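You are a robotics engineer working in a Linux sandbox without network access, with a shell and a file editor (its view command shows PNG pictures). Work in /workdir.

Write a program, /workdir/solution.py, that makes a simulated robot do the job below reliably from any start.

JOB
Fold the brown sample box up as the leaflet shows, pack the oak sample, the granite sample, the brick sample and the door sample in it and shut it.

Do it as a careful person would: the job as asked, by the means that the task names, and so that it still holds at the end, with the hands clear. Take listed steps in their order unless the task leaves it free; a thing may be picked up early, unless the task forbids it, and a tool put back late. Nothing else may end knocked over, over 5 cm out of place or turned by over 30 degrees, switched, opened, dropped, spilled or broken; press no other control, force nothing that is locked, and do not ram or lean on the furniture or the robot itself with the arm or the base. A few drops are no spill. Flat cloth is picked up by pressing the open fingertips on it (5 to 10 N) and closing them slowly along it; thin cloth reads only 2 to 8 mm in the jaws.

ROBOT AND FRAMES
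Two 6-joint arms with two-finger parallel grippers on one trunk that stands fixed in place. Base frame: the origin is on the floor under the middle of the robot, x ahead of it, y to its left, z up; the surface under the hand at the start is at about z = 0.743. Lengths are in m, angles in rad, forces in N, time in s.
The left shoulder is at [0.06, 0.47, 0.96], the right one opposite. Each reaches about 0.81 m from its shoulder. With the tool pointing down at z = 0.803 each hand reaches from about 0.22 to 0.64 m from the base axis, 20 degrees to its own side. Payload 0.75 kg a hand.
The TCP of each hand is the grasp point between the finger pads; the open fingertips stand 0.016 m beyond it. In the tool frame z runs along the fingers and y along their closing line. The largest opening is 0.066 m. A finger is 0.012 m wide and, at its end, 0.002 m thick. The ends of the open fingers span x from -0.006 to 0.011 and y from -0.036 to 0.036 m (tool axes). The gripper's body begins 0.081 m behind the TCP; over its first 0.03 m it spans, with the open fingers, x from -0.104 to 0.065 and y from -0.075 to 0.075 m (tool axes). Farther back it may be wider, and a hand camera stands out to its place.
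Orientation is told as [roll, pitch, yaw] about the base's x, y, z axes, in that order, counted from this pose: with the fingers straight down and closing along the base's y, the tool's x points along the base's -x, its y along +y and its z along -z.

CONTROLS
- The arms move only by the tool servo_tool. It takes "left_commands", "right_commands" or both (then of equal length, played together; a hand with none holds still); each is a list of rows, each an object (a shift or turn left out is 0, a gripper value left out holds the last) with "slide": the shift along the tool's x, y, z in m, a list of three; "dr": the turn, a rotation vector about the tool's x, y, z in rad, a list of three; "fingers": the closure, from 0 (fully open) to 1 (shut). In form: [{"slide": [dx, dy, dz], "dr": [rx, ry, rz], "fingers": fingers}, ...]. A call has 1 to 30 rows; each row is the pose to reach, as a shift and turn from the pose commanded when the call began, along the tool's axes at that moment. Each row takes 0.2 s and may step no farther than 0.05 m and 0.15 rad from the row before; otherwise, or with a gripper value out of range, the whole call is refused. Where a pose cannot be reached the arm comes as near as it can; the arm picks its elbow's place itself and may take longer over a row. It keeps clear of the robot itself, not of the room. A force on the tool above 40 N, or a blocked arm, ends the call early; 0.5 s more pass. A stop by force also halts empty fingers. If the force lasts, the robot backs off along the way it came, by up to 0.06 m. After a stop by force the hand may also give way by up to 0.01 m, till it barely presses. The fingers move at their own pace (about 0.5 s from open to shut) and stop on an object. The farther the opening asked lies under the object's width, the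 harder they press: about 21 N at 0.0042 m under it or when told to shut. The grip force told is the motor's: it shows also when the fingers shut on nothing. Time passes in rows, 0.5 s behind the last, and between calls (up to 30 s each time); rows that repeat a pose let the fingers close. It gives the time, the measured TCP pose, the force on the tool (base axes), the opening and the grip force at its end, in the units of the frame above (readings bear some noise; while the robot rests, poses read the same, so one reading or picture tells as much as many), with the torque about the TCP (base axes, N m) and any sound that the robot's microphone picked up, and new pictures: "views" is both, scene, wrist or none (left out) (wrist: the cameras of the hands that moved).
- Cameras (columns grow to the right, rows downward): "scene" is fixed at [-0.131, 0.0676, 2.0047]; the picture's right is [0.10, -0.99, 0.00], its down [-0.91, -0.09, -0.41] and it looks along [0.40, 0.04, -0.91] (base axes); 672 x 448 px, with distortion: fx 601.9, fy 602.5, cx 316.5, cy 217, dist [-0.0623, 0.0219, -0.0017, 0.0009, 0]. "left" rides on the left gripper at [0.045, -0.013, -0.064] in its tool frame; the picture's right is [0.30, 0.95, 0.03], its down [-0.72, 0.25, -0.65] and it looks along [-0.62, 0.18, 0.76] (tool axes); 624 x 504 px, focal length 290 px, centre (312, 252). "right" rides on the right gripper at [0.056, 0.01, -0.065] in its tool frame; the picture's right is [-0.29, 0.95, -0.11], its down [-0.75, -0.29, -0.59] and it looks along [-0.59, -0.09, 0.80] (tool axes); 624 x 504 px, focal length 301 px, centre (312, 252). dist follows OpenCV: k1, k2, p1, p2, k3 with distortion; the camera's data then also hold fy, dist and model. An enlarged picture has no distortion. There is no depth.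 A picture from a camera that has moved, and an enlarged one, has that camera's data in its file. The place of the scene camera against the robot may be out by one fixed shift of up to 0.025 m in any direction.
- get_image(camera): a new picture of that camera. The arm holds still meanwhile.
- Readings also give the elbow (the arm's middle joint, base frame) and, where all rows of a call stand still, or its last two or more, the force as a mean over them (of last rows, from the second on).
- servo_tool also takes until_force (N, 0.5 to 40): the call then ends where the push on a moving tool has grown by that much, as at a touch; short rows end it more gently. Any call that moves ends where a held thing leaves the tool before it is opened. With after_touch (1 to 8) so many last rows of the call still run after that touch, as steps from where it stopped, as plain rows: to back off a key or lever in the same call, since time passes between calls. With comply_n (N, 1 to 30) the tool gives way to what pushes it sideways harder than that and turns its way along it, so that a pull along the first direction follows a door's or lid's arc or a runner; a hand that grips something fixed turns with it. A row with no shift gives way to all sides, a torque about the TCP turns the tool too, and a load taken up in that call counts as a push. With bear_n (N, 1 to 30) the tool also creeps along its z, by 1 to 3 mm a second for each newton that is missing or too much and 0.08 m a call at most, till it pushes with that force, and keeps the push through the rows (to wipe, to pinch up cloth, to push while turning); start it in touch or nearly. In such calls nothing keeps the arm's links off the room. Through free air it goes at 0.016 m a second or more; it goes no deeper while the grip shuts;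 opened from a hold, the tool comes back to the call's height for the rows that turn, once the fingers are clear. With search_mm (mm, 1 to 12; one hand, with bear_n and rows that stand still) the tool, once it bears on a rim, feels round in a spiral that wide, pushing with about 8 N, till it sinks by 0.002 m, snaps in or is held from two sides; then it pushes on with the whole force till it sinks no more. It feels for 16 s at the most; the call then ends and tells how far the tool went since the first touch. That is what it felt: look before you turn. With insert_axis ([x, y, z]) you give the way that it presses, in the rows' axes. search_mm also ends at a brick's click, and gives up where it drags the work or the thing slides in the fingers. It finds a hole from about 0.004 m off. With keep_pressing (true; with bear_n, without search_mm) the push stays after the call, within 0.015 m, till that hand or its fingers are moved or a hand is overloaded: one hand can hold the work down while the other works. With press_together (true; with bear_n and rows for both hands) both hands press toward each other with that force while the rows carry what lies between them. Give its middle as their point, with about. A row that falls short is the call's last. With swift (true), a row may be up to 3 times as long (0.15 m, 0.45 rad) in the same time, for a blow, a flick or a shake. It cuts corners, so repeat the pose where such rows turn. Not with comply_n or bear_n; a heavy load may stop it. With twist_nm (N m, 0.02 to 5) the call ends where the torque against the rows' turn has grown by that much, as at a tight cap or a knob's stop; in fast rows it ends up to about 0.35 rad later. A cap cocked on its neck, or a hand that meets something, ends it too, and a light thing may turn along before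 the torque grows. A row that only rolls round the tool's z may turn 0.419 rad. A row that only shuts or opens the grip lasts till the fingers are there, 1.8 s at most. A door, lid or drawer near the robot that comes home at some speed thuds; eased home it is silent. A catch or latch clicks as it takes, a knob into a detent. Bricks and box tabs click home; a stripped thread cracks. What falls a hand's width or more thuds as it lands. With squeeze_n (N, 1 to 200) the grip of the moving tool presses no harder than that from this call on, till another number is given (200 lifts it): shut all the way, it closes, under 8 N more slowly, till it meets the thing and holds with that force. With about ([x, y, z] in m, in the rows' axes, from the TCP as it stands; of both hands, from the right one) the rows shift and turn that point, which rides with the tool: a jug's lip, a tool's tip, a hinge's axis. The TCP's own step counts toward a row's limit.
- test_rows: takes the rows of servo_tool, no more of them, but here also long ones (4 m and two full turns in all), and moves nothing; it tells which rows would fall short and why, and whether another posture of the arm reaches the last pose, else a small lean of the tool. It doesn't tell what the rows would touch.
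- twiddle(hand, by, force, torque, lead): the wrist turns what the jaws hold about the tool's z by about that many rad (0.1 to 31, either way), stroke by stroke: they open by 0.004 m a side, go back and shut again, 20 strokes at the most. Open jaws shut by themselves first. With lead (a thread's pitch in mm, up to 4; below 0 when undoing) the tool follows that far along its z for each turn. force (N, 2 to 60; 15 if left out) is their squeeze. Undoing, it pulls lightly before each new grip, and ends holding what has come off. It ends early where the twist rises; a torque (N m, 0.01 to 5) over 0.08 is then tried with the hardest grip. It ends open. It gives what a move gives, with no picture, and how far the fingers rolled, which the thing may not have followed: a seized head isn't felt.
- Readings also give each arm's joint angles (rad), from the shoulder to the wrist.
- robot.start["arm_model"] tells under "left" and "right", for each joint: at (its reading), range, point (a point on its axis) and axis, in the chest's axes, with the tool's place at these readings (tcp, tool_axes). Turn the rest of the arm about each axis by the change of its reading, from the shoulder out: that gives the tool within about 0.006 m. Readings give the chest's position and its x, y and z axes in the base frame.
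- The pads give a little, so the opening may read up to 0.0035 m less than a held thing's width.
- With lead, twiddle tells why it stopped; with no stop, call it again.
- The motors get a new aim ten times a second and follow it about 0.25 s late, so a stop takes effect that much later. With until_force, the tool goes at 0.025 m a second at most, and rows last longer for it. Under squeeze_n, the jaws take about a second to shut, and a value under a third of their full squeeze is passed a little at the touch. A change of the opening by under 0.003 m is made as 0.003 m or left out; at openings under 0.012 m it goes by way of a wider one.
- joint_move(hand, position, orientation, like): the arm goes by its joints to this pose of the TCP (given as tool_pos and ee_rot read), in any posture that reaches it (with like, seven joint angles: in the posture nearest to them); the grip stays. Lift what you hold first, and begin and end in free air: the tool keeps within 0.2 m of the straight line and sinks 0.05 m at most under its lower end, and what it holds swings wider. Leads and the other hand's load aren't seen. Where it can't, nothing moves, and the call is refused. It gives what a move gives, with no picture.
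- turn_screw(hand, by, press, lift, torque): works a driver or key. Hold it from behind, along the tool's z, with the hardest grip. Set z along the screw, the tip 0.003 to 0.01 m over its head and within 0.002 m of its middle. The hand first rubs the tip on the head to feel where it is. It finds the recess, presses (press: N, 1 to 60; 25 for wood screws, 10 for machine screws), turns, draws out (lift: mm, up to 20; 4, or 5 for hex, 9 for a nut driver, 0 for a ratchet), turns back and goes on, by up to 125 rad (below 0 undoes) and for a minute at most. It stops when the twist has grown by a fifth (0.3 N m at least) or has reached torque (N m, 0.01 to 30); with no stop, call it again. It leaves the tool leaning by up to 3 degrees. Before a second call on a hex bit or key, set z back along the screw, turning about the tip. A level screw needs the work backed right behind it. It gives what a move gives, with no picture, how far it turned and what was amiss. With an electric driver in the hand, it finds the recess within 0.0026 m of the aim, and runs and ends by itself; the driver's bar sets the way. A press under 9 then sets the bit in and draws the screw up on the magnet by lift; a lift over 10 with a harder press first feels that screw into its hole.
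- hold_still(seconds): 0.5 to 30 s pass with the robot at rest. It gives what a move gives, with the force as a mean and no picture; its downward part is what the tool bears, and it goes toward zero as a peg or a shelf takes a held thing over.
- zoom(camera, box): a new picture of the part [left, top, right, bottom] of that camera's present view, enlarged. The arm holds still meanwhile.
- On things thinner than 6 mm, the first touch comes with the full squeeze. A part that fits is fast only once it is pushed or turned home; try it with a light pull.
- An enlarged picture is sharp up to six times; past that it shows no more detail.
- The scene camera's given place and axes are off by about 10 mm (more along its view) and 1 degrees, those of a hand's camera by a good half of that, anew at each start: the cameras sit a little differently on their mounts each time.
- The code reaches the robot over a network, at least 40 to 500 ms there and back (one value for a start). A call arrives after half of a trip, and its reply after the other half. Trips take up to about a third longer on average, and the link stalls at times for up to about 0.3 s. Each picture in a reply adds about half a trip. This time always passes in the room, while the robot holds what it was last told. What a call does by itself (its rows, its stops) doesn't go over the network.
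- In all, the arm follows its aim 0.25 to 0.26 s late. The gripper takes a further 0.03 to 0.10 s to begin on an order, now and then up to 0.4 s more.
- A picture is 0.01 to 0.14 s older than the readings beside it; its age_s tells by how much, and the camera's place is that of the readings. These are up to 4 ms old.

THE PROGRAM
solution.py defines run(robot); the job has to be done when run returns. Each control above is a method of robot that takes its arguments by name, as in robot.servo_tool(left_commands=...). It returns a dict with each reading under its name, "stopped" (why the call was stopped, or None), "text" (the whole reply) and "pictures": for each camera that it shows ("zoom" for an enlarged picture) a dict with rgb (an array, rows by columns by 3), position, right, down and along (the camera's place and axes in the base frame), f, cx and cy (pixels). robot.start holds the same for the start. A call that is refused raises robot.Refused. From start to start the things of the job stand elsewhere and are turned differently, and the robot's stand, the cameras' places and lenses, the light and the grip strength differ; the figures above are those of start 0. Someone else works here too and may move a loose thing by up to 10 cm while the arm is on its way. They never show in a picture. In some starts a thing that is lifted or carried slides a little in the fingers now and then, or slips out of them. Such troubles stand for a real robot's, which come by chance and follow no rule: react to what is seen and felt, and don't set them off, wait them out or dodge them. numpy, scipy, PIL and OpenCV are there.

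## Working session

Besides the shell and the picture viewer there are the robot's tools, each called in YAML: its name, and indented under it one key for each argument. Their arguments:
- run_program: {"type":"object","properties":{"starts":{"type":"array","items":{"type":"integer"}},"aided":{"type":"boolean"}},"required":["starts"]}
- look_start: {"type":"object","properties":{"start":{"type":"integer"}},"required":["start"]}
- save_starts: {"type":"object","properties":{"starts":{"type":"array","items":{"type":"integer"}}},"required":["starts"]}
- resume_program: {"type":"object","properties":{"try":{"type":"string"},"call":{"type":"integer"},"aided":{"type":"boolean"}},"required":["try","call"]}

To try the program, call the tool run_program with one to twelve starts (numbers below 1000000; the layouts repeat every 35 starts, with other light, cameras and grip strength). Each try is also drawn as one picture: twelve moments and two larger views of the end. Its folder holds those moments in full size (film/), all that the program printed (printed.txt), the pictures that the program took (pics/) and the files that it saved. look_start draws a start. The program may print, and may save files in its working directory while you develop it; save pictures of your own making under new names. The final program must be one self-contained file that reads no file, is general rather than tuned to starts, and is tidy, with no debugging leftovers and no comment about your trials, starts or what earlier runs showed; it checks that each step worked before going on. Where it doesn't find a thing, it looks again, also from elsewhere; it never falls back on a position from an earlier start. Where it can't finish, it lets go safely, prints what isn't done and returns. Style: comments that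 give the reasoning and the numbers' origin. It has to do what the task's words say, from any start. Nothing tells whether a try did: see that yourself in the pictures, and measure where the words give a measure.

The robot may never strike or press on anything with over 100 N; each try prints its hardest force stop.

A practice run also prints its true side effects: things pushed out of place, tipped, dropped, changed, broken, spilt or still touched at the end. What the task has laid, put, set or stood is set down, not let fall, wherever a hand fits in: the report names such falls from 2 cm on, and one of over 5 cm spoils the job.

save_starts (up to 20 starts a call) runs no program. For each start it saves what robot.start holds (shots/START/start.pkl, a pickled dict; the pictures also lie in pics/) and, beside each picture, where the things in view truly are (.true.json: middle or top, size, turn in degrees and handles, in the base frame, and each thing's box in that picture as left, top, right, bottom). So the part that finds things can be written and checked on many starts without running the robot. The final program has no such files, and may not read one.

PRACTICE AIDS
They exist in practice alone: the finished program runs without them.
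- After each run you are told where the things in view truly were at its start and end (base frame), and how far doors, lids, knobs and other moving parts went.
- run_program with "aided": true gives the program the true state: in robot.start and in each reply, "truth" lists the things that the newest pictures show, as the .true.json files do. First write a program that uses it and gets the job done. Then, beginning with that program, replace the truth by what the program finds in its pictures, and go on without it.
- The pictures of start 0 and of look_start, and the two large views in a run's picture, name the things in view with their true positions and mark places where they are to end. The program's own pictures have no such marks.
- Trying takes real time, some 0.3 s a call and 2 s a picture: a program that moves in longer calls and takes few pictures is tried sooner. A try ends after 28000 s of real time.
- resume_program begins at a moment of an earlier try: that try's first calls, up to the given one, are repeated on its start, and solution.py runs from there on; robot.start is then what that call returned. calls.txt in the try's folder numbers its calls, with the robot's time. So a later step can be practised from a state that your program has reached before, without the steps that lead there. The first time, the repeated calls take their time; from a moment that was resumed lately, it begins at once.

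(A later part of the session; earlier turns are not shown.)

```bash
cd /workdir && cat src/p8_samples.py src/pb_packing.py src/pc_job.py
```

```text
# ---------------------------------------------------------------------------------------------------------- samples

SAMPLES = 4
# Holds on a sample, in its frame: across its width, upright or leaning along it to reach farther, and tilted by as
# much as its thickness allows.  The pads' middle lies 3 mm along the hand's x.
HOLDS = np.array([shift((4 * sin(lean), 0, 7 + abs(tilt) / 3)) @ turn(X, tilt)
                  @ hand_pose((0, 0, 0), (sin(lean), 0, -cos(lean)), flip * Y) @ shift(-3 * X)
                  for tilt, lean, flip in product((0, -10, 10), (0, -20, 20, -35, 35, -45, 45), (1, -1))])
UPRIGHT = HOLDS[:2]
TRAY_MOUTH = grid((-89, 89), (-69, 72), [55])


def with_run_up(poses):
    """Each pose, after the one from which the hand sees what it is about to take."""
    return np.stack([raised(poses, 15) @ shift(-60 * Z), poses], -3)


def widened(corners, by):
    return (corners[:, None] + grid((-by, by), (-by, by), [0])).reshape(-1, 3)


class Carrier(Bench):
    """Finding the samples and moving them about."""

    def __init__(self, robot):
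        super().__init__(robot)
        self.packed, self.slots = [], []  # What lies in the tray, and the slots that are still free there.
        self.carried = None  # The arm that holds a sample, and the pose in which it took it.
        self.underway = None  # A sample that was last on its way to the tray.

    def in_tray(self, sample):
        return sample.z > self.box.z

    def for_samples(self, arm, view):
        for thing in (self.box, self.room.leaflet):
            for solid in thing.solids():
                view.hide(moved(thing.pose, widened(solid, 4)))
        view.seek_samples(arm.table_colour, self.box.z)
        return view

    def look_in_tray(self, sample):
        """A sample as it lies in the tray, if it is seen in there.  In a bare tray, shadows and walls make up for
        at most 0.7 of a rim."""
        views = self.look()
        for view in views:
            view.clear *= view.covered_by(moved(self.box.pose, TRAY_MOUTH))
            for other in self.packed:
                if other.sample is not sample:
                    view.hide(moved(self.box.pose, widened(other.corners[1::2], 2)))
        sample, share = find_in_tray(views, self.box, sample)
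        return sample if share > 0.75 else None

    def find_samples(self):
        """Look over the table, from more and more places, till all samples that are not yet packed are found.  A
        sample mostly shows 0.85 of its outline or more; seams and marks beside the table make up for 0.6."""
        views, strays = [], []
        if self.underway:  # It may have slipped into the tray.
            strays += filter(None, [self.look_in_tray(self.underway)])
        for arm, enough, standpoints in (
                (self.right, 0.75, [((420, -160), 20), ((460, 0), 110), ((340, -40), -30)]),
                (self.right, 0.68, [((580, -150), 60), ((280, -240), 80), ((450, -300), -20)]),
                (self.left, 0.5, [((330, 130), -30), ((520, 150), -90), ((400, 350), 30)])):
            self.park(self.left if arm is self.right else self.right)
            for at, roll in standpoints:
                offset = 340 * Z - 70 * np.r_[unit(at - SHOULDER[arm.side][:2]), 0]
                views.append(self.for_samples(arm, self.view_from(arm, np.r_[at, self.box.z], offset, roll)))
            self.room.samples = strays + samples_in(views, self.box.z, enough)
            if len(self.room.samples) >= SAMPLES - len(self.packed):
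                break
        self.park(arm)
        del self.room.samples[SAMPLES - len(self.packed):]
        for sample in self.room.samples:
            self.room.bears(sample.corners())

    def from_box(self, points):
        """How far points are from the tray and from what lies behind it, each taken as a solid block."""
        corners, points = (moved(inv(self.box.pose), p) for p in (self.box.corners(), points))
        return np.minimum(*(np.maximum(block.min(0) - points, points - block.max(0)).max(-1)
                            for block in (corners[corners[:, 1] < 100], corners[corners[:, 1] > 100])))

    def free_round(self, points):
        """How far points on the table are from the box, from all else and from the table's known edge."""
        return np.minimum.reduce([self.from_box(points), self.room.gap(points), self.room.footing(points) + 10])

    def room_for(self, arm, grasps, in_tray=False):
        """The leeway of a hand that comes to each of these poses.  In the tray its fingertips are left aside."""
        poses = with_run_up(grasps)
        points = moved(poses, HAND_OUTLINE[2 * in_tray:])
        return np.minimum(self.room.leeway(arm, poses), self.from_box(points).min((-1, -2)) - 8)

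    def reach_for(self, arm, sample, hold):
        """Go close to a hold on a sample, measure the sample from there and return it as it lies now."""
        self.park(self.left if arm is self.right else self.right)
        self.travel(arm, with_run_up(sample.pose @ hold)[0], WIDEST)
        if self.in_tray(sample):
            return sample
        view = self.for_samples(arm, self.picture(arm))
        near = search([view], sample, 15, 12, 3, 3)
        fit = refine([view], near, (5, 5, 5, 1.5, 1.5, 1), (0.3, 0.001), (16, 8, 5), RAGGED)
        if is_sample(fit, 0.6):
            return fit.thing
        # At the picture's or the table's edge too little of the outline shows, but the top still has to be there.
        top = grid(np.linspace(-0.4, 0.4, 5), np.linspace(-0.4, 0.4, 5), [1]) * sample.values[3:]
        shown = view.value(view.evidence, moved(sample.pose, top))
        if shown.sum() < 0.5 * np.count_nonzero(shown):
            raise Setback("a sample is no longer where it was")
        return sample

    def take(self, arm, sample, hold):
        sample = self.reach_for(arm, sample, hold)
        grasp, width = sample.pose @ hold, sample.values[4]
        if self.in_tray(sample):
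            arm.fingers(width + 10)
        arm.move(grasp @ shift(-30 * Z), pace=12)
        arm.settle(2)
        arm.move(grasp, pace=7)
        if (arm.at() - arm.aim())[2, 3] > 7:  # Fingers that shut from on top of a sample would tip it over.
            raise Setback("a finger has come down on a sample")
        arm.squeeze = 200
        arm.fingers(0)
        if abs(arm.opening() + 1.5 - width) > 7:
            raise Setback("the fingers have not got hold of a sample")
        self.carried = (arm, grasp)

    def carry(self, arm, T):
        """Carry the held sample over the other samples, the walls or the lid, and lower it till it bears.  It may
        hang askew in the fingers, so it passes some 20 mm over them."""
        way = widened(np.linspace(arm.aim()[:3, 3], T[:3, 3], 12) * (1, 1, 0) + self.box.z * Z, 45)
        lift = next((lift for lift in (38, 80) if self.from_box(way + lift * Z).min() > 3), 190)
        arm.travel(raised(T, min(lift, 65)), self.box.z + 7 + lift, holding=True)
        arm.settle(holding=True)
        arm.move(raised(T, 12), pace=10, holding=True)
        arm.follow([Way(T, None, 3)] * 2, pace=4, holding=True)

    def release(self, arm):
        self.carried = None
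        arm.let_go(min(arm.opening() + 10, WIDEST), 60)

    def lay_elsewhere(self, sample, suits):
        """Lay a sample where suits(poses) gives a leeway, with either hand.  Return it, or None for lack of room."""
        places = grid(range(250, 601, 20), range(-160, 301, 20), range(0, 360, 30))
        poses = lying(places, sample.z)
        room = np.minimum(suits(poses), self.free_round(poses[:, :3, 3]) - 50)
        places, poses, room, options = places[room > 0], poses[room > 0], room[room > 0], []
        for arm, hold in product((self.right, self.left), HOLDS):
            here = self.room_for(arm, sample.pose @ hold)
            if here > -3 and len(places):
                there = np.minimum(room, self.room_for(arm, poses @ hold))
                turning = abs(posture(arm.side, poses @ hold) - posture(arm.side, sample.pose @ hold)).sum(1)
                worth = (min(2 * here, 20) - slant(hold) / 6 - 50 * abs(hold[2, 1])
                         + np.minimum(there, 20) - 1.3 * turning)
                options += zip(worth[there > 0], places[there > 0], repeat(arm), repeat(hold))
        if not options:
            return None
        _, place, arm, hold = max(options, key=lambda option: option[0])
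        self.take(arm, sample, hold)
        self.carry(arm, lying(place, sample.z) @ hold)
        self.release(arm)
        return sample.changed(np.r_[place, sample.values[3:]])

    def clear(self, away, within, beyond):
        """Lay the samples that are within one distance of a region beyond another, as far as there is room for
        them.  The distance is told by away(points)."""
        self.find_samples()
        for sample in [sample for sample in self.room.samples if away(sample.pose[:3, 3]) < within]:
            self.room.samples.remove(sample)
            try:
                sample = self.lay_elsewhere(sample, lambda poses: away(poses[:, :3, 3]) - beyond) or sample
            finally:
                self.room.samples.append(sample)
        self.park(self.right)

    def draw(self, sample, toward):
        """Draw a sample that cannot be gripped up to 45 mm toward a point: with the fingertips hooked behind it
        or, failing room for that, pressed on it, where they slip by about half the way."""
        options, at, penned = [], sample.pose[:3, 3], self.in_tray(sample)
        far = min(norm((toward - at)[:2]), 45)
        for arm, swing, lean, flip, aside, hooked in product(
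                (self.left, self.right), range(0, 360, 30), (0, 20, 35, 45), (1, -1), range(-60, 61, 30),
                {not penned, False}):
            outward = np.r_[polar(1, heading(at - SHOULDER[arm.side]) + swing), 0]
            way = np.r_[polar(1, heading(toward - at) + aside), 0]
            behind = abs(way @ sample.pose[:3, :2]) @ sample.values[3:5] / 2 + 16 + lean / 4 if hooked else 0
            start = hand_pose(at - behind * way + (sample.values[5] - 11.5 * hooked) * Z,
                              outward * sin(lean) - Z * cos(lean), flip * np.cross(Z, outward))
            ends = np.array([raised(start, 22), start, shift((far + 15 * hooked) * way) @ start])
            leeway = min(self.room_for(arm, ends, penned).min(), 15 if penned else self.free_round(at + far * way) - 40)
            worth = min(3 * leeway, 15) + 12 * hooked - abs(aside) / 10 - lean / 20
            options.append((worth, leeway, arm, inv(sample.pose) @ ends, 0 if hooked else 14))
        _, leeway, arm, touches, press = max(options, key=lambda option: option[0])
        if leeway < -6:
            raise Setback("a sample lies out of reach")
        above, start, end = self.reach_for(arm, sample, touches[1]).pose @ touches
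        arm.fingers(16)
        arm.follow([Way(above), Way(start)] + [Way(start, None, press)] * 2, pace=8)
        arm.move(end, press=press, pace=8)
        arm.rise(40, pace=8)
# ---------------------------------------------------------------------------------------------------------- packing

Slot = namedtuple("Slot", "length x row")
Packed = namedtuple("Packed", "sample slot corners")  # The corners are in the box's frame.
HANDOVER = np.array([380, 0, TABLE_ABOUT])  # The middle of where both hands reach.


def slots_for(lengths):
    """Places in the tray for two rows of two samples, 7 mm end to end.  The longest shares a row with the
    shortest, which keeps all from the side walls, where the lid's wings come down."""
    a, b, c, d = sorted(lengths)
    return [Slot(a, d / 2 + 3.5, 1), Slot(d, -a / 2 - 3.5, 1), Slot(b, c / 2 + 3.5, -1), Slot(c, -b / 2 - 3.5, -1)]


def in_slot(slot, width):
    """A sample's pose in the box's frame.  The rows lie 14 mm apart, for a finger."""
    return shift((slot.x, 1.5 + (width / 2 + 7) * slot.row, CARD))


class Packer(Placer):
    """Bringing the samples within the left hand's reach and laying them in the tray."""

    def over_slots(self, box):
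        """For each way round that the hand can be, its poses in and above the free slots."""
        slots = box.pose @ [in_slot(slot, 50) for slot in self.slots]
        return np.concatenate([raised(slots, 100), slots]) @ UPRIGHT[:, None]

    def bring_tray(self):
        """Slide the tray to where the left hand reaches its free slots, clear of the loose samples."""
        self.focus = (-25, 0, 20)  # The pictures show less on the near side of the focus than beyond it.
        self.approach(lambda box, style: [Way(T, WIDEST) for T in self.over_slots(box)[int(style.flip < 0)]],
                      left_of=max([110] + [sample.values[1] + 90 for sample in self.room.samples]))

    def part_from_tray(self, sample):
        """Bring the tray within reach and clear of a sample.  Where the sample leaves no room for that, move the
        sample to the right first.  Return it if its place is then known."""
        self.room.samples.append(sample)
        try:
            self.bring_tray()
        except NoRoom:
            self.room.samples.remove(sample)
            return self.lay_elsewhere(sample, lambda poses: 70 - poses[:, 1, 3]) or self.draw(sample, HANDOVER)
        return self.room.samples.clear()  # With the tray out of the way, the sample is to be measured anew.

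    def lay_in_tray(self, sample, hold):
        """Lay a sample in the slot for its length.  Return it as it is then seen to lie, or else as it was felt."""
        arm, slot = self.left, min(self.slots, key=lambda slot: abs(slot.length - sample.values[3]))
        self.take(arm, sample, hold)
        self.underway, place = sample, self.box.pose @ in_slot(slot, arm.opening() + 1.5)
        self.carry(arm, place @ UPRIGHT[self.room.leeway(arm, with_run_up(place @ UPRIGHT)).argmax()])
        if (arm.at() - arm.aim())[2, 3] > 8:
            raise Setback("a sample does not go down into the tray")
        self.release(arm)
        felt = Sample(np.r_[place[:2, 3], self.box.values[2], sample.values[3:]], place[2, 3])
        return self.look_in_tray(sample) or felt

    def under_tuck(self, sample):
        """Whether a sample is within 5 mm of where the tuck comes down, which is 69 mm before the tray's middle."""
        return moved(inv(self.box.pose), sample.corners())[:, 1].min() < -64

    def count_as_packed(self, sample):
        """Count a sample as packed if it lies in a free slot, and move the slot beside it along."""
        for slot in self.slots:
            off = inv(self.box.pose @ in_slot(slot, sample.values[4])) @ sample.pose
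            if norm(off[:2, 3]) < 11 and abs(off[0, 1]) < sin(12) and not self.under_tuck(sample):
                self.slots = [other._replace(x=other.x + off[0, 3] * (other.row == slot.row))
                              for other in self.slots if other is not slot]
                self.packed.append(Packed(sample, slot, moved(inv(self.box.pose), sample.corners())))
                self.underway = None
                return True
        return False

    def recheck_front_row(self):
        """Measure the front row anew.  A sample that has been pushed into the tuck's way counts as loose again."""
        for k, packed in enumerate(self.packed):
            sample = self.look_in_tray(packed.sample) if packed.slot.row < 0 else None
            if sample and self.under_tuck(sample):
                self.slots.append(self.packed.pop(k).slot)
                self.underway, self.room.samples = sample, [sample]
                return

    def hemmed_in(self, sample):
        """Whether the tray's walls or the packed samples leave no room for a finger beside a sample."""
        aside = sample.values[4] / 2 + 7
        tips = moved(inv(self.box.pose) @ sample.pose, grid((-7, 7), (-aside, aside), [7]))
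        blocked = [((tips > corners.min(0)) & (tips < corners.max(0))).all(1) for _, _, corners in self.packed]
        return self.in_tray(sample) and (np.any(blocked) or np.any(abs(tips[:, :2]) > (84, 66)))

    def handle(self, sample):
        """Take a sample one stage on: into the tray if the left hand can take it upright, else to where it can.
        Return the sample if it is still loose and its place is known."""
        def upright(poses):
            return self.room_for(self.left, poses[..., None, :, :] @ UPRIGHT, self.in_tray(sample))

        if self.count_as_packed(sample):
            return None
        out_of_reach = self.room.leeway(self.left, self.over_slots(self.box)).max() < -8
        if not self.in_tray(sample) and (out_of_reach or self.from_box(sample.pose[:3, 3]) < 40):
            return self.part_from_tray(sample)
        if out_of_reach:
            return self.bring_tray()
        if sample.values[5] > sample.values[4]:  # Drawn across by its top, a sample on its edge tips back.
            return self.draw(sample, max(moved(sample.pose, [45 * Y, -45 * Y]), key=self.free_round))
        if upright(sample.pose).max() > -3 and not self.hemmed_in(sample):
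            return self.lay_in_tray(sample, UPRIGHT[upright(sample.pose).argmax()])
        if self.in_tray(sample):
            return self.draw(sample, np.mean([self.box.pose @ in_slot(slot, 45) for slot in self.slots], 0)[:3, 3])
        return self.lay_elsewhere(sample, lambda poses: upright(poses).max(1) - 5) or self.draw(sample, HANDOVER)
# ---------------------------------------------------------------------------------------------------------- the job

WORKPLACE = np.array([400, 200])  # The middle of where the left hand folds best.


class Job(Folder, Packer):
    """The steps of the job.  Each looks at what it has done, and may be begun anew after a setback."""

    just_bent = None  # The flap that the last move was meant to bend.

    def clear_workplace(self):
        self.clear(lambda points: norm(points[..., :2] - WORKPLACE, axis=-1), 120, 175)

    def fold_flap(self, name, enough, aim, farthest):
        """Pry a flap up till a fingertip fits well under its edge, or higher if it has slid away, and bend it."""
        self.focus, top = PANELS[name].crease[:3, 3] * (0.75, 0.85, 1) - 28 * X, aim / KEEPS
        for _ in range(9):
            if self.box[name] >= enough:
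                return
            if self.box[name] < (27 if self.just_bent == name else 18):
                self.just_bent = None
                self.pry_up(name)
            else:
                self.just_bent = name
                self.bend(name, top)
                top += 4
                if top > farthest:  # More bending gains little now, and the measure is good to a degree only.
                    top, enough = farthest, enough - 1
            self.look()
        raise Setback(f"the {name} does not stay folded")

    def fold_ear(self, name, enough, aim):
        self.focus, top = PANELS[name].crease[:3, 3] * (0.5, 0.9, 0) + 25 * Z, aim / KEEPS
        for _ in range(4):
            if self.box[name] >= enough:
                return
            self.turn_ear(name, top)
            top += 5
            self.look()
        raise Setback(f"the {name} does not stay folded")

    def raise_front(self):
        self.focus = (0, -80, 30)
        if self.box["front wall"] < 30:
            self.tip_forward()
            self.look()
        if self.box["front wall"] < 30:
            raise Setback("the front wall has not come up")

    def lock_front(self):
        self.focus = (0, -80, 30)
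        if not self.front_locked:
            self.roll_front()
            self.look()
        if not self.front_locked:
            raise Setback("the inner wall's tabs have not clicked home")

    def crease_back(self):
        self.focus = (0, 80, 40)
        if self.box["bottom"] < 20:
            self.swing_tray(94, 38)
            self.look()
        if self.box["bottom"] < 20:
            raise Setback("the back wall has not been creased")

    def set_tray_down(self):
        self.focus = (0, 80, 40)
        if self.box["bottom"] > 10:
            self.swing_tray(0)
            self.look()
        if self.box["back wall"] < 15:
            raise Setback("the tray does not stand on the table")

    def place_tray(self):
        self.slots = slots_for(([sample.values[3] for sample in self.room.samples] + [Sample.USUAL[0]] * 4)[:4])
        self.bring_tray()

    def pack(self, count):
        """Go on till this many samples are in the tray, always with the one nearest to the left arm."""
        for _ in range(12):
            if len(self.packed) == SAMPLES:
                self.recheck_front_row()
            if len(self.packed) >= count:
                return
            if len(self.packed) + len(self.room.samples) < SAMPLES:
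                self.find_samples()
            if not self.room.samples:
                raise Setback("a sample was not found")
            self.room.samples.sort(key=lambda sample: norm(sample.values[:2] - SHOULDER["left"][:2]))
            self.room.samples += filter(None, [self.handle(self.room.samples.pop(0))])
        raise Setback("a sample could not be brought to the tray")

    def is_shut(self):
        """A lid that is home dips 2 degrees below the walls."""
        views = self.look()
        if self.box["back wall"] + self.box["lid"] > 150:
            self.box = self.box.folded({"back wall": 89, "lid": 91 - lid_rise(views, self.box)})
        return self.box["back wall"] + self.box["lid"] >= 180

    def shut(self):
        self.focus = 40 * Z
        if not self.is_shut():
            self.close_lid()
            if not self.is_shut():
                raise Setback("the lid does not stay shut")

    def let_go(self):
        """Free both hands.  A sample that is still held is laid back where it was taken."""
        carried, self.carried = self.carried, None
        if carried and carried[0].opening() > 12:
            with suppress(Setback):
                self.carry(*carried)
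        for arm in (self.right, self.left, self.right):  # Either hand may be in the other's way at first.
            if arm.aim()[2, 3] < TABLE_ABOUT + 200:
                with suppress(Setback):
                    arm.let_go(min(arm.opening() + 30, WIDEST), 45)

    def withdraw(self):
        self.park(self.right)
        self.park(self.left)

    def attempt(self, name, step):
        """Do a step.  After a setback, let go, look how things stand and begin it anew.  A fit to a picture that
        shows nothing of use ends in a ValueError, which counts as a setback too."""
        for tries in range(6):
            try:
                if tries:
                    self.let_go()
                if tries and step != self.survey:
                    self.park(self.right)
                    self.look()
                return step()
            except (Setback, ValueError, self.robot.Refused) as setback:
                reason = setback
                print(f"Setback while trying to {name}: {reason}.")
        raise GiveUp(reason)

    def steps(self):
        """The steps in the leaflet's order.  The angles are those at which a crease is folded enough for the next
        step, at which it is meant to rest and, for flaps, to which it can be bent at most."""
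        sides = ("far", "near")
        yield "find the box", self.survey
        yield "find the samples", self.clear_workplace
        for name in (f"{side} side" for side in sides):
            yield f"fold the {name}", partial(self.fold_flap, name, 85, 88, 147)
        for name in (f"{side} front ear" for side in sides):
            yield f"fold the {name}", partial(self.fold_ear, name, 77, 85)
        yield "raise the front wall", self.raise_front
        yield "lock the inner wall", self.lock_front
        for name in (f"{side} back ear" for side in sides):
            yield f"fold the {name}", partial(self.fold_ear, name, 81, 89)
        yield "fold the back wall", self.crease_back
        for name in (f"{side} wing" for side in sides):
            yield f"fold the {name}", partial(self.fold_flap, name, 90, 95, 174)
        yield "fold the tuck", partial(self.fold_flap, "tuck", 58, 65, 115)
        yield "set the tray down", self.set_tray_down
        yield "put the tray within reach", self.place_tray
        for count in range(1, SAMPLES + 1):
            yield f"pack sample {count} of {SAMPLES}", partial(self.pack, count)
        yield "shut the lid", self.shut
        yield "take the hands away", self.withdraw


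def run(robot):
    job = Job(robot)
    to_do = dict(job.steps())
    try:
        for name, step in job.steps():
            job.attempt(name, step)
            del to_do[name]
        print("The box is folded, packed and shut.")
    except GiveUp as reason:
        with suppress(robot.Refused):
            job.let_go()
        print(f"Gave up, because {reason}.  Not done: {', '.join(to_do)}.")
```

```bash
cd /workdir && cat src/p9_placing.py src/p7_bench.py
```

```text
# ----------------------------------------------------------------------------------------- getting ready for a step

ON_BOTTOM = [hand_pose((x, 20, CARD)) for x in (60, 0, -60)]


class Placer(Carrier):
    """Putting the box where there is room for a step, and keeping it there."""

    def hover(self, way):
        """Go to the first point of a step, and make sure that the box is still where it was."""
        self.travel(self.left, way.pose, WIDEST)
        view, before = self.picture(self.left), self.box.values[:3].copy()
        view.seek_card(self.left.card_colour)
        if in_place(view, self.box) < 0.5:
            self.look()
            if norm((self.box.values[:3] - before) * (1, 1, 3)) > 5:
                raise Setback("the box has been moved")
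            self.travel(self.left, way.pose)
        self.left.squeeze = 200
        self.left.fingers(way.width)

    def let_creep(self):
        self.left.reply = self.robot.hold_still(seconds=CREEP_TIME)

    def pinch(self, thinnest=0.8, thickest=5.0):
        """Shut the fingers on the card.  A crease that is too stiff for them softens while it is held."""
        self.left.squeeze = 200
        self.left.fingers(0)
        before = thickest + 15
        while thickest < self.left.opening() < before - 0.3:
            before = self.left.opening()
            self.let_creep()
        if not thinnest < self.left.opening() < thickest:
            raise Setback("the fingers have not got hold of the card")

    def handles(self):
        """Hand poses, in the box's frame, that hold it by a standing wall and can be reached where it is.  The
        locked front wall is stiff enough for a hand that leans to reach farther."""
        if self.front_locked:
            walls = [("front wall", -3.5, lean) for lean in (0, -12, 12, -24, 24)]
        else:
            walls = [(side, 0, 0) for side in ("near side", "far side") if self.box[side] > 70]
        holds = [across(self.box.crease(wall), Style(lean, flip), (middle, 33), 89)
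                 for (wall, middle, lean), flip in product(walls, (1, -1))]
        leeways = [self.room.leeway(self.left, hold[None]) for hold in holds]
        least = min(max(leeways), -5) if self.front_locked else -5
        return [inv(self.box.pose) @ hold for hold, leeway in zip(holds, leeways) if leeway >= least]

    def slide_to(self, place):
        """Slide the box over the table: by a wall, or else under the fingertips, which cannot turn it."""
        arm, ends = self.left, lying([self.box.values[:3], place], self.box.z)
        start, goal = ends @ max(self.handles() or ON_BOTTOM,
                                 key=lambda hold: min(self.room.leeway(arm, ends @ hold), 30) - slant(hold))
        if self.handles():
            self.hover(Way(start @ shift(-40 * Z), 46))
            arm.move(start, pace=10)
            self.pinch(thickest=12)
            arm.follow([Way(goal)] * 2, pace=14)
        else:
            # The card creeps behind the fingertips by about an eighth of the way.
            goal = shift((goal - start)[:3, 3] / 8) @ goal
            self.hover(Way(raised(start, 40), WIDEST))
            arm.bear([Way(start, None, 6)] + [Way(start, None, 12)] * 2, 11, 17, per_call=1, pace=6)
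            arm.bear([Way(T, None, 12) for T in straight(start, goal, 10, 5)], 11, 17, per_call=4)
        self.box.values[:3] = place
        arm.let_go(max(arm.opening(), 36), 45)

    def rests(self):
        """Poses, in the box's frame, in which the right hand can rest on its front end, leaning away from it.  On
        the standing front wall that is at a corner, where the tuck does not come down."""
        spots, leans = ((grid((-90, 90), [-74], [59]), (45, 60)) if self.front_locked else
                        (grid((-55, 0, 55), [-186], [CARD + 2]), (30, 44)))
        return np.array([hand_pose(spot, (*polar(sin(lean), toward), -cos(lean)), (*polar(flip, toward + 90), 0))
                         for spot, lean, toward, flip in product(spots, leans, (70, 90, 110), (1, -1))])

    def best_rest(self, rests, poses):
        """The rest that leaves the most leeway while the left hand goes through the poses, and that leeway.  The
        right hand comes and goes at the first and the last of them.  The robot keeps its arms 15 mm apart."""
        def gaps(right, left):
            distances = cdist(balls(self.right, right).reshape(-1, 3), balls(self.left, left).reshape(-1, 3))
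            return distances.reshape(len(right), -1).min(1) - 2 * BALL - 15

        leeway = self.room.leeway(self.right, np.stack([raised(rests, 15) @ shift(-90 * Z), rests], 1))
        rests, leeway = (values[leeway >= min(leeway.max(), -7)] for values in (rests, leeway))
        coming = raised(rests, 15) @ shift(-60 * Z)
        leeway = np.minimum.reduce([leeway, gaps(rests, poses), gaps(coming, poses[[0, -1]])])
        return rests[leeway.argmax()], leeway.max()

    def steady(self, ways):
        arm, (rest, _) = self.right, self.best_rest(self.box.pose @ self.rests(), np.array([way.pose for way in ways]))
        self.travel(arm, raised(rest, 15) @ shift(-90 * Z), 8 if self.front_locked else 20)
        arm.move(raised(rest, 15))
        arm.settle(2)
        arm.move(rest, press=4, pace=5)
        arm.bear([Way(rest, None, 10)] * 3, 9, 14, per_call=1)

    def stop_steadying(self):
        above = raised(self.right.aim(), 8)
        self.right.follow([Way(above), Way(above @ shift(-90 * Z))], pace=12)
        self.park(self.right)

    def choose(self, plan, leans, steadied, left_of, may_slide=True):
        """The best place of the box and the best style for a step, and their leeway."""
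        def other_leeway(box, poses):
            leeways = [moved(box, PANELS["bottom"].pieces[0])[:, 1].min() - left_of]
            if not np.allclose(box, self.box.pose):
                leeways.append(self.room.leeway(self.left, (box @ (handles or ON_BOTTOM))[:, None]).max())
            if steadied:
                leeways.append(self.best_rest(box @ rests, poses)[1])
            return min(leeways)

        handles, rests = self.handles(), self.rests()
        best_of = partial(self.room.choose, self.left, self.box, plan, leans, other_leeway)
        if not may_slide:
            return best_of(np.empty((0, 3)))
        yaws, turns = (range(-48, 49, 8), range(-6, 7, 2)) if handles else (self.box.values[2:3], [0])
        best = best_of(grid(range(290, 531, 15), range(100, 521, 20), yaws))
        return best if best.leeway > -2 else best_of(best.place + grid(range(-24, 25, 4), range(-40, 41, 8), turns))

    def make_room(self, plan, choose, leeway):
        """Lay aside the samples that keep a step from having clearly more than this leeway."""
        samples, self.room.samples = self.room.samples, []
        bare, self.room.samples = choose(), samples
        if bare.leeway > leeway + 3:
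            box = self.box.changed(np.r_[bare.place, self.box.values[3:]])
            ways = plan(box, bare.style)
            points = np.concatenate([self.box.corners(), box.corners()]
                                    + [moved(way.pose, HAND_OUTLINE) for way in ways]
                                    + [way.box for way in ways if way.box is not None])
            needed = hull_of(points[points[:, 2] < box.z + 35])
            self.clear(lambda at: -depth_in(needed, at), 40, 50)

    def approach(self, plan, leans=(0,), steadied=False, left_of=-np.inf):
        """Put the box where there is room for the ways plan(box, style), go to the first and return the style."""
        choose = partial(self.choose, plan, leans, steadied, left_of)
        for slides_left in (3, 2, 1, 0):
            place, style, leeway = choose(slides_left > 0)
            if leeway < -5 and slides_left == 3 and not self.slots:
                self.make_room(plan, choose, leeway)
                place, style, leeway = choose()
            if leeway < -15:  # The margins are used up.
                break
            if norm((place - self.box.values[:3]) * (1, 1, 3)) <= max(0, leeway - 4 * slides_left) / 2:
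                self.hover(plan(self.box, style)[0])
                if steadied:
                    self.steady(plan(self.box, style))
                return style
            self.slide_to(place)
            self.look()
        raise NoRoom("there is no room for this step")
# ---------------------------------------------------------------------------------------------------------- looking

TABLE_ABOUT = 743.0
# Standpoints for calibration: the point of the blank to look at, the camera's offset from it and the hand's roll.
# They begin high, while the arm's error is unknown, and spread over the tilts and rolls that folding needs.
LEFT_STANDPOINTS = [((0, 60), (-90, 0, 330), 0), ((0, 0), (20, -60, 290), -40), ((0, 200), (-40, 90, 280), 40),
                    ((0, 260), (-20, -110, 200), 85), ((-70, 230), (70, 0, 190), 10), ((90, 200), (-140, 0, 170), -10),
                    ((100, 0), (20, 0, 190), 0), ((-100, 0), (-50, -30, 200), 25), ((0, -130), (0, 110, 200), -70),
                    ((0, -120), (-30, -110, 200), -110), ((60, -60), (-130, 0, 210), -170),
                    ((0, 180), (0, 20, 230), -150)]
RIGHT_STANDPOINTS = [((0, -110), (-50, -140, 330), 70), ((0, -130), (-120, -200, 260), 30),
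                     ((0, -130), (60, -200, 260), 110), ((0, -140), (0, -60, 240), 150),
                     ((0, -140), (-40, -100, 220), 0), ((0, -140), (0, -260, 220), 80),
                     ((0, -120), (30, -120, 300), 50)]


class Bench:
    """The robot at the table: what it knows of the things there, and how it looks and gets ready for a step."""

    def __init__(self, robot):
        self.robot = robot
        self.left, self.right = Arm(robot, "left"), Arm(robot, "right")
        self.box = self.room = None
        self.focus, self.outcomes = np.zeros(3), [{}]

    @property
    def front_locked(self):
        return self.left.clicks > 0

    def travel(self, arm, T, width=None, holding=False):
        tops = [self.box.folded(outcome).corners()[:, 2].max() for outcome in self.outcomes]
        top = max(tops) if arm is self.left else self.box.z + 56
        arm.travel(T, max(top + 35, self.box.z + 70), width, holding)

    def park(self, arm):
        T = hand_pose([280, 440 if arm is self.left else -330, 970])
        if norm((arm.aim() - T)[:3, 3]) > 20:
            self.travel(arm, T, WIDEST)
            arm.command_known = False  # The commanded pose of an idle arm wanders by up to 10 mm in time.

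    def picture(self, arm):
        return hand_view(arm, self.robot.get_image(camera=arm.side)["pictures"][arm.side])

    def scene(self, *earlier):
        """A view of the scene camera.  The arms are black, so with earlier pictures they can be taken out."""
        picture = self.robot.get_image(camera="scene")["pictures"]["scene"]
        view = View(picture, camera_pose(picture))
        for other in earlier:
            view.rgb = np.where((other.rgb.sum(-1) > 1.15 * view.rgb.sum(-1))[..., None], other.rgb, view.rgb)
        view.hide_platform()
        return view

    def view_from(self, arm, target, offset, roll=0.0):
        """Look at the target just past the fingertips, from as near to target + offset as there is room for."""
        sight, options = unit(22 * X - arm.mount[:3, 3] * (1, 0.5, 1)), []
        for change in grid(range(-120, 121, 30), range(-240, 121, 30), (0, 40, 80), (-30, 0, 30)):
            eye = target + offset + change[:3]
            R = (hand_pose(eye, target - eye, np.r_[polar(1, 90 + roll + change[3]), 0])[:3, :3]
                 @ hand_pose(eye, sight)[:3, :3].T)
            options.append((norm(change), pose(R, eye - R @ arm.mount[:3, 3])))
        change, poses = map(np.array, zip(*options))
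        leeway = self.room.leeway(arm, poses[:, None])
        if leeway.max() < 15:
            raise Setback("there is no room to look from")
        self.travel(arm, poses[np.where(leeway < 15, np.inf, change).argmin()], WIDEST)
        return self.picture(arm)

    def find_blank(self):
        """Find the flat blank with the scene camera, anywhere within the left arm's reach."""
        views = [self.scene()]
        for arm, y in ((self.right, -330), (self.left, 440), (self.left, 200), (self.left, 650)):
            arm.travel(hand_pose([280, y, 1000]), 1000, WIDEST)
            if arm is self.right:
                continue
            views.append(self.scene(*views))
            blank = Box(np.r_[380, 260, 0, np.zeros(len(CREASES))], TABLE_ABOUT)
            views[-1].seek_card(views[-1].colours_round(blank)[0])
            blank = search(views[-1:], search(views[-1:], blank, 240, 60, 14, 4), 20, 6, 5, 1.5)
            fit = refine(views[-1:], blank, np.r_[20, 20, 5, blank.values[3:]], (8, 0.012))
            if fit.points > 120:
                return blank, views[-1]
        raise Setback("the flat box was not found")

    def sight_blank(self, arm, standpoints, sightings):
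        """Calibrate an arm on the flat blank, from standpoints given as (point of the blank, offset, roll)."""
        enough = len(sightings) + 2 * len(standpoints) // 3
        for point, offset, roll in standpoints:
            try:
                view = self.view_from(arm, moved(self.box.pose, (*point, 0)), offset, roll)
                sighting = sighting_of(self.box, arm, view)
            except Setback:
                continue
            if sighting:
                sightings.append(sighting)
                self.box = calibrate(list(dict.fromkeys(s.arm for s in sightings)), sightings, [], self.box)
        if len(sightings) < enough:
            raise Setback(f"the flat box has been moved, or the {arm.side} hand's camera does not make it out")

    def touch_blank(self, point):
        """The left arm's joint readings with its shut fingers resting on the blank, near this point of it."""
        arm, points = self.left, grid(range(-70, 71, 20), range(-60, 261, 20), [CARD])
        poses = np.array([hand_pose(at) for at in moved(self.box.pose, points)])
        tight = np.maximum(20 - self.room.leeway(arm, poses[:, None]), 0)
        T = poses[(norm(points[:, :2] - point, axis=1) + 20 * tight).argmin()]
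        self.travel(arm, raised(T, 40), 0)
        arm.move(raised(T, 10), pace=12)
        for depth in range(0, 13, 3):
            arm.move(raised(T, -depth), press=3, pace=5)
            if arm.reading("ft_force")[2] > 6:  # Friction alone reads as up to 4 N.
                return posture(arm.side, arm.read())
        raise Setback("the box was not felt where it was seen")

    def survey(self):
        """Find the blank, calibrate both arms and the scene camera on it, and find the leaflet."""
        self.box, scene = self.find_blank()
        self.room, sightings = Room(self.box), []
        self.left.error, self.right.error = np.zeros((2, len(Arm.ERROR_SIZE)))
        self.sight_blank(self.left, LEFT_STANDPOINTS[:-2], sightings)
        scene = self.scene(scene)
        self.park(self.left)
        self.sight_blank(self.right, RIGHT_STANDPOINTS, sightings)
        self.park(self.right)
        self.sight_blank(self.left, LEFT_STANDPOINTS[-2:], sightings)  # These show that it has lain still.
        self.park(self.left)
        scene.seek_card(scene.colours_round(self.box)[0])
        seen = search([scene], search([scene], self.box, 80, 6, 8, 2), 10, 3, 4, 1)
        fit = refine([scene], seen, np.r_[20, 20, 5, seen.values[3:]], (8, 0.012))
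        scene.eye = self.box.pose @ inv(fit.thing.pose) @ fit.eyes[0]
        for sighting in sightings:
            sighting.view.eye = sighting.arm.camera(sighting.q)
        for arm in (self.left, self.right):
            colours = [sighting.view.colours_round(self.box) for sighting in sightings if sighting.arm is arm]
            arm.card_colour, arm.table_colour = np.median(colours, 0)
        self.room = Room(self.box)
        leaflet, agreement = find_leaflet([sighting.view for sighting in sightings] + [scene], self.box.z)
        if agreement > 1:  # As much as one perfect picture.
            self.room.leaflet = leaflet
            self.room.bears(leaflet.corners())
        touches = [self.touch_blank(point) for point in ((60, -40), (0, 40), (40, 220))]
        self.box = calibrate([self.left, self.right], sightings, touches, self.box)
        self.room.z = self.box.z

    def expect(self, *outcomes):
        """Note at which angles a move may leave some creases, the likeliest first.  The next look decides."""
        self.outcomes = [*outcomes, {name: self.box[name] for name in outcomes[0]}]
        self.box = self.box.folded(outcomes[0])

    def look(self):
        """Measure the box from two sides of the point in focus.  It may have been moved by 10 cm; if it is not
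        made out within that, it is looked for farther afield, from higher up."""
        target, views = moved(self.box.pose, self.focus), []
        for offsets, reach, swing, enough in ((((-100, -60, 260), (40, 70, 260)), 130, 30, 0.78),
                                              (((-60, 100, 400), (-60, -100, 400)), 260, 90, 0.66)):
            for offset in sorted(offsets, key=lambda offset: norm(target + offset - self.left.aim()[:3, 3])):
                views.append(self.view_from(self.left, target, offset, self.box.values[2]))
                views[-1].seek_card(self.left.card_colour)
            fits = []
            for outcome in self.outcomes:
                if all(fit.share < 0.88 for fit in fits):  # The right shape has some 0.85 to 0.99 of its outline.
                    fits.append(measure(views, self.box.folded(outcome), list(outcome), reach, swing))
            fit = max(fits, key=lambda fit: fit.points * fit.share ** 3)
            if fit.points > 60 and fit.share > enough:
                self.box, self.outcomes = fit.thing, [{}]
                return views
        raise Setback("the box does not look as it should")
```

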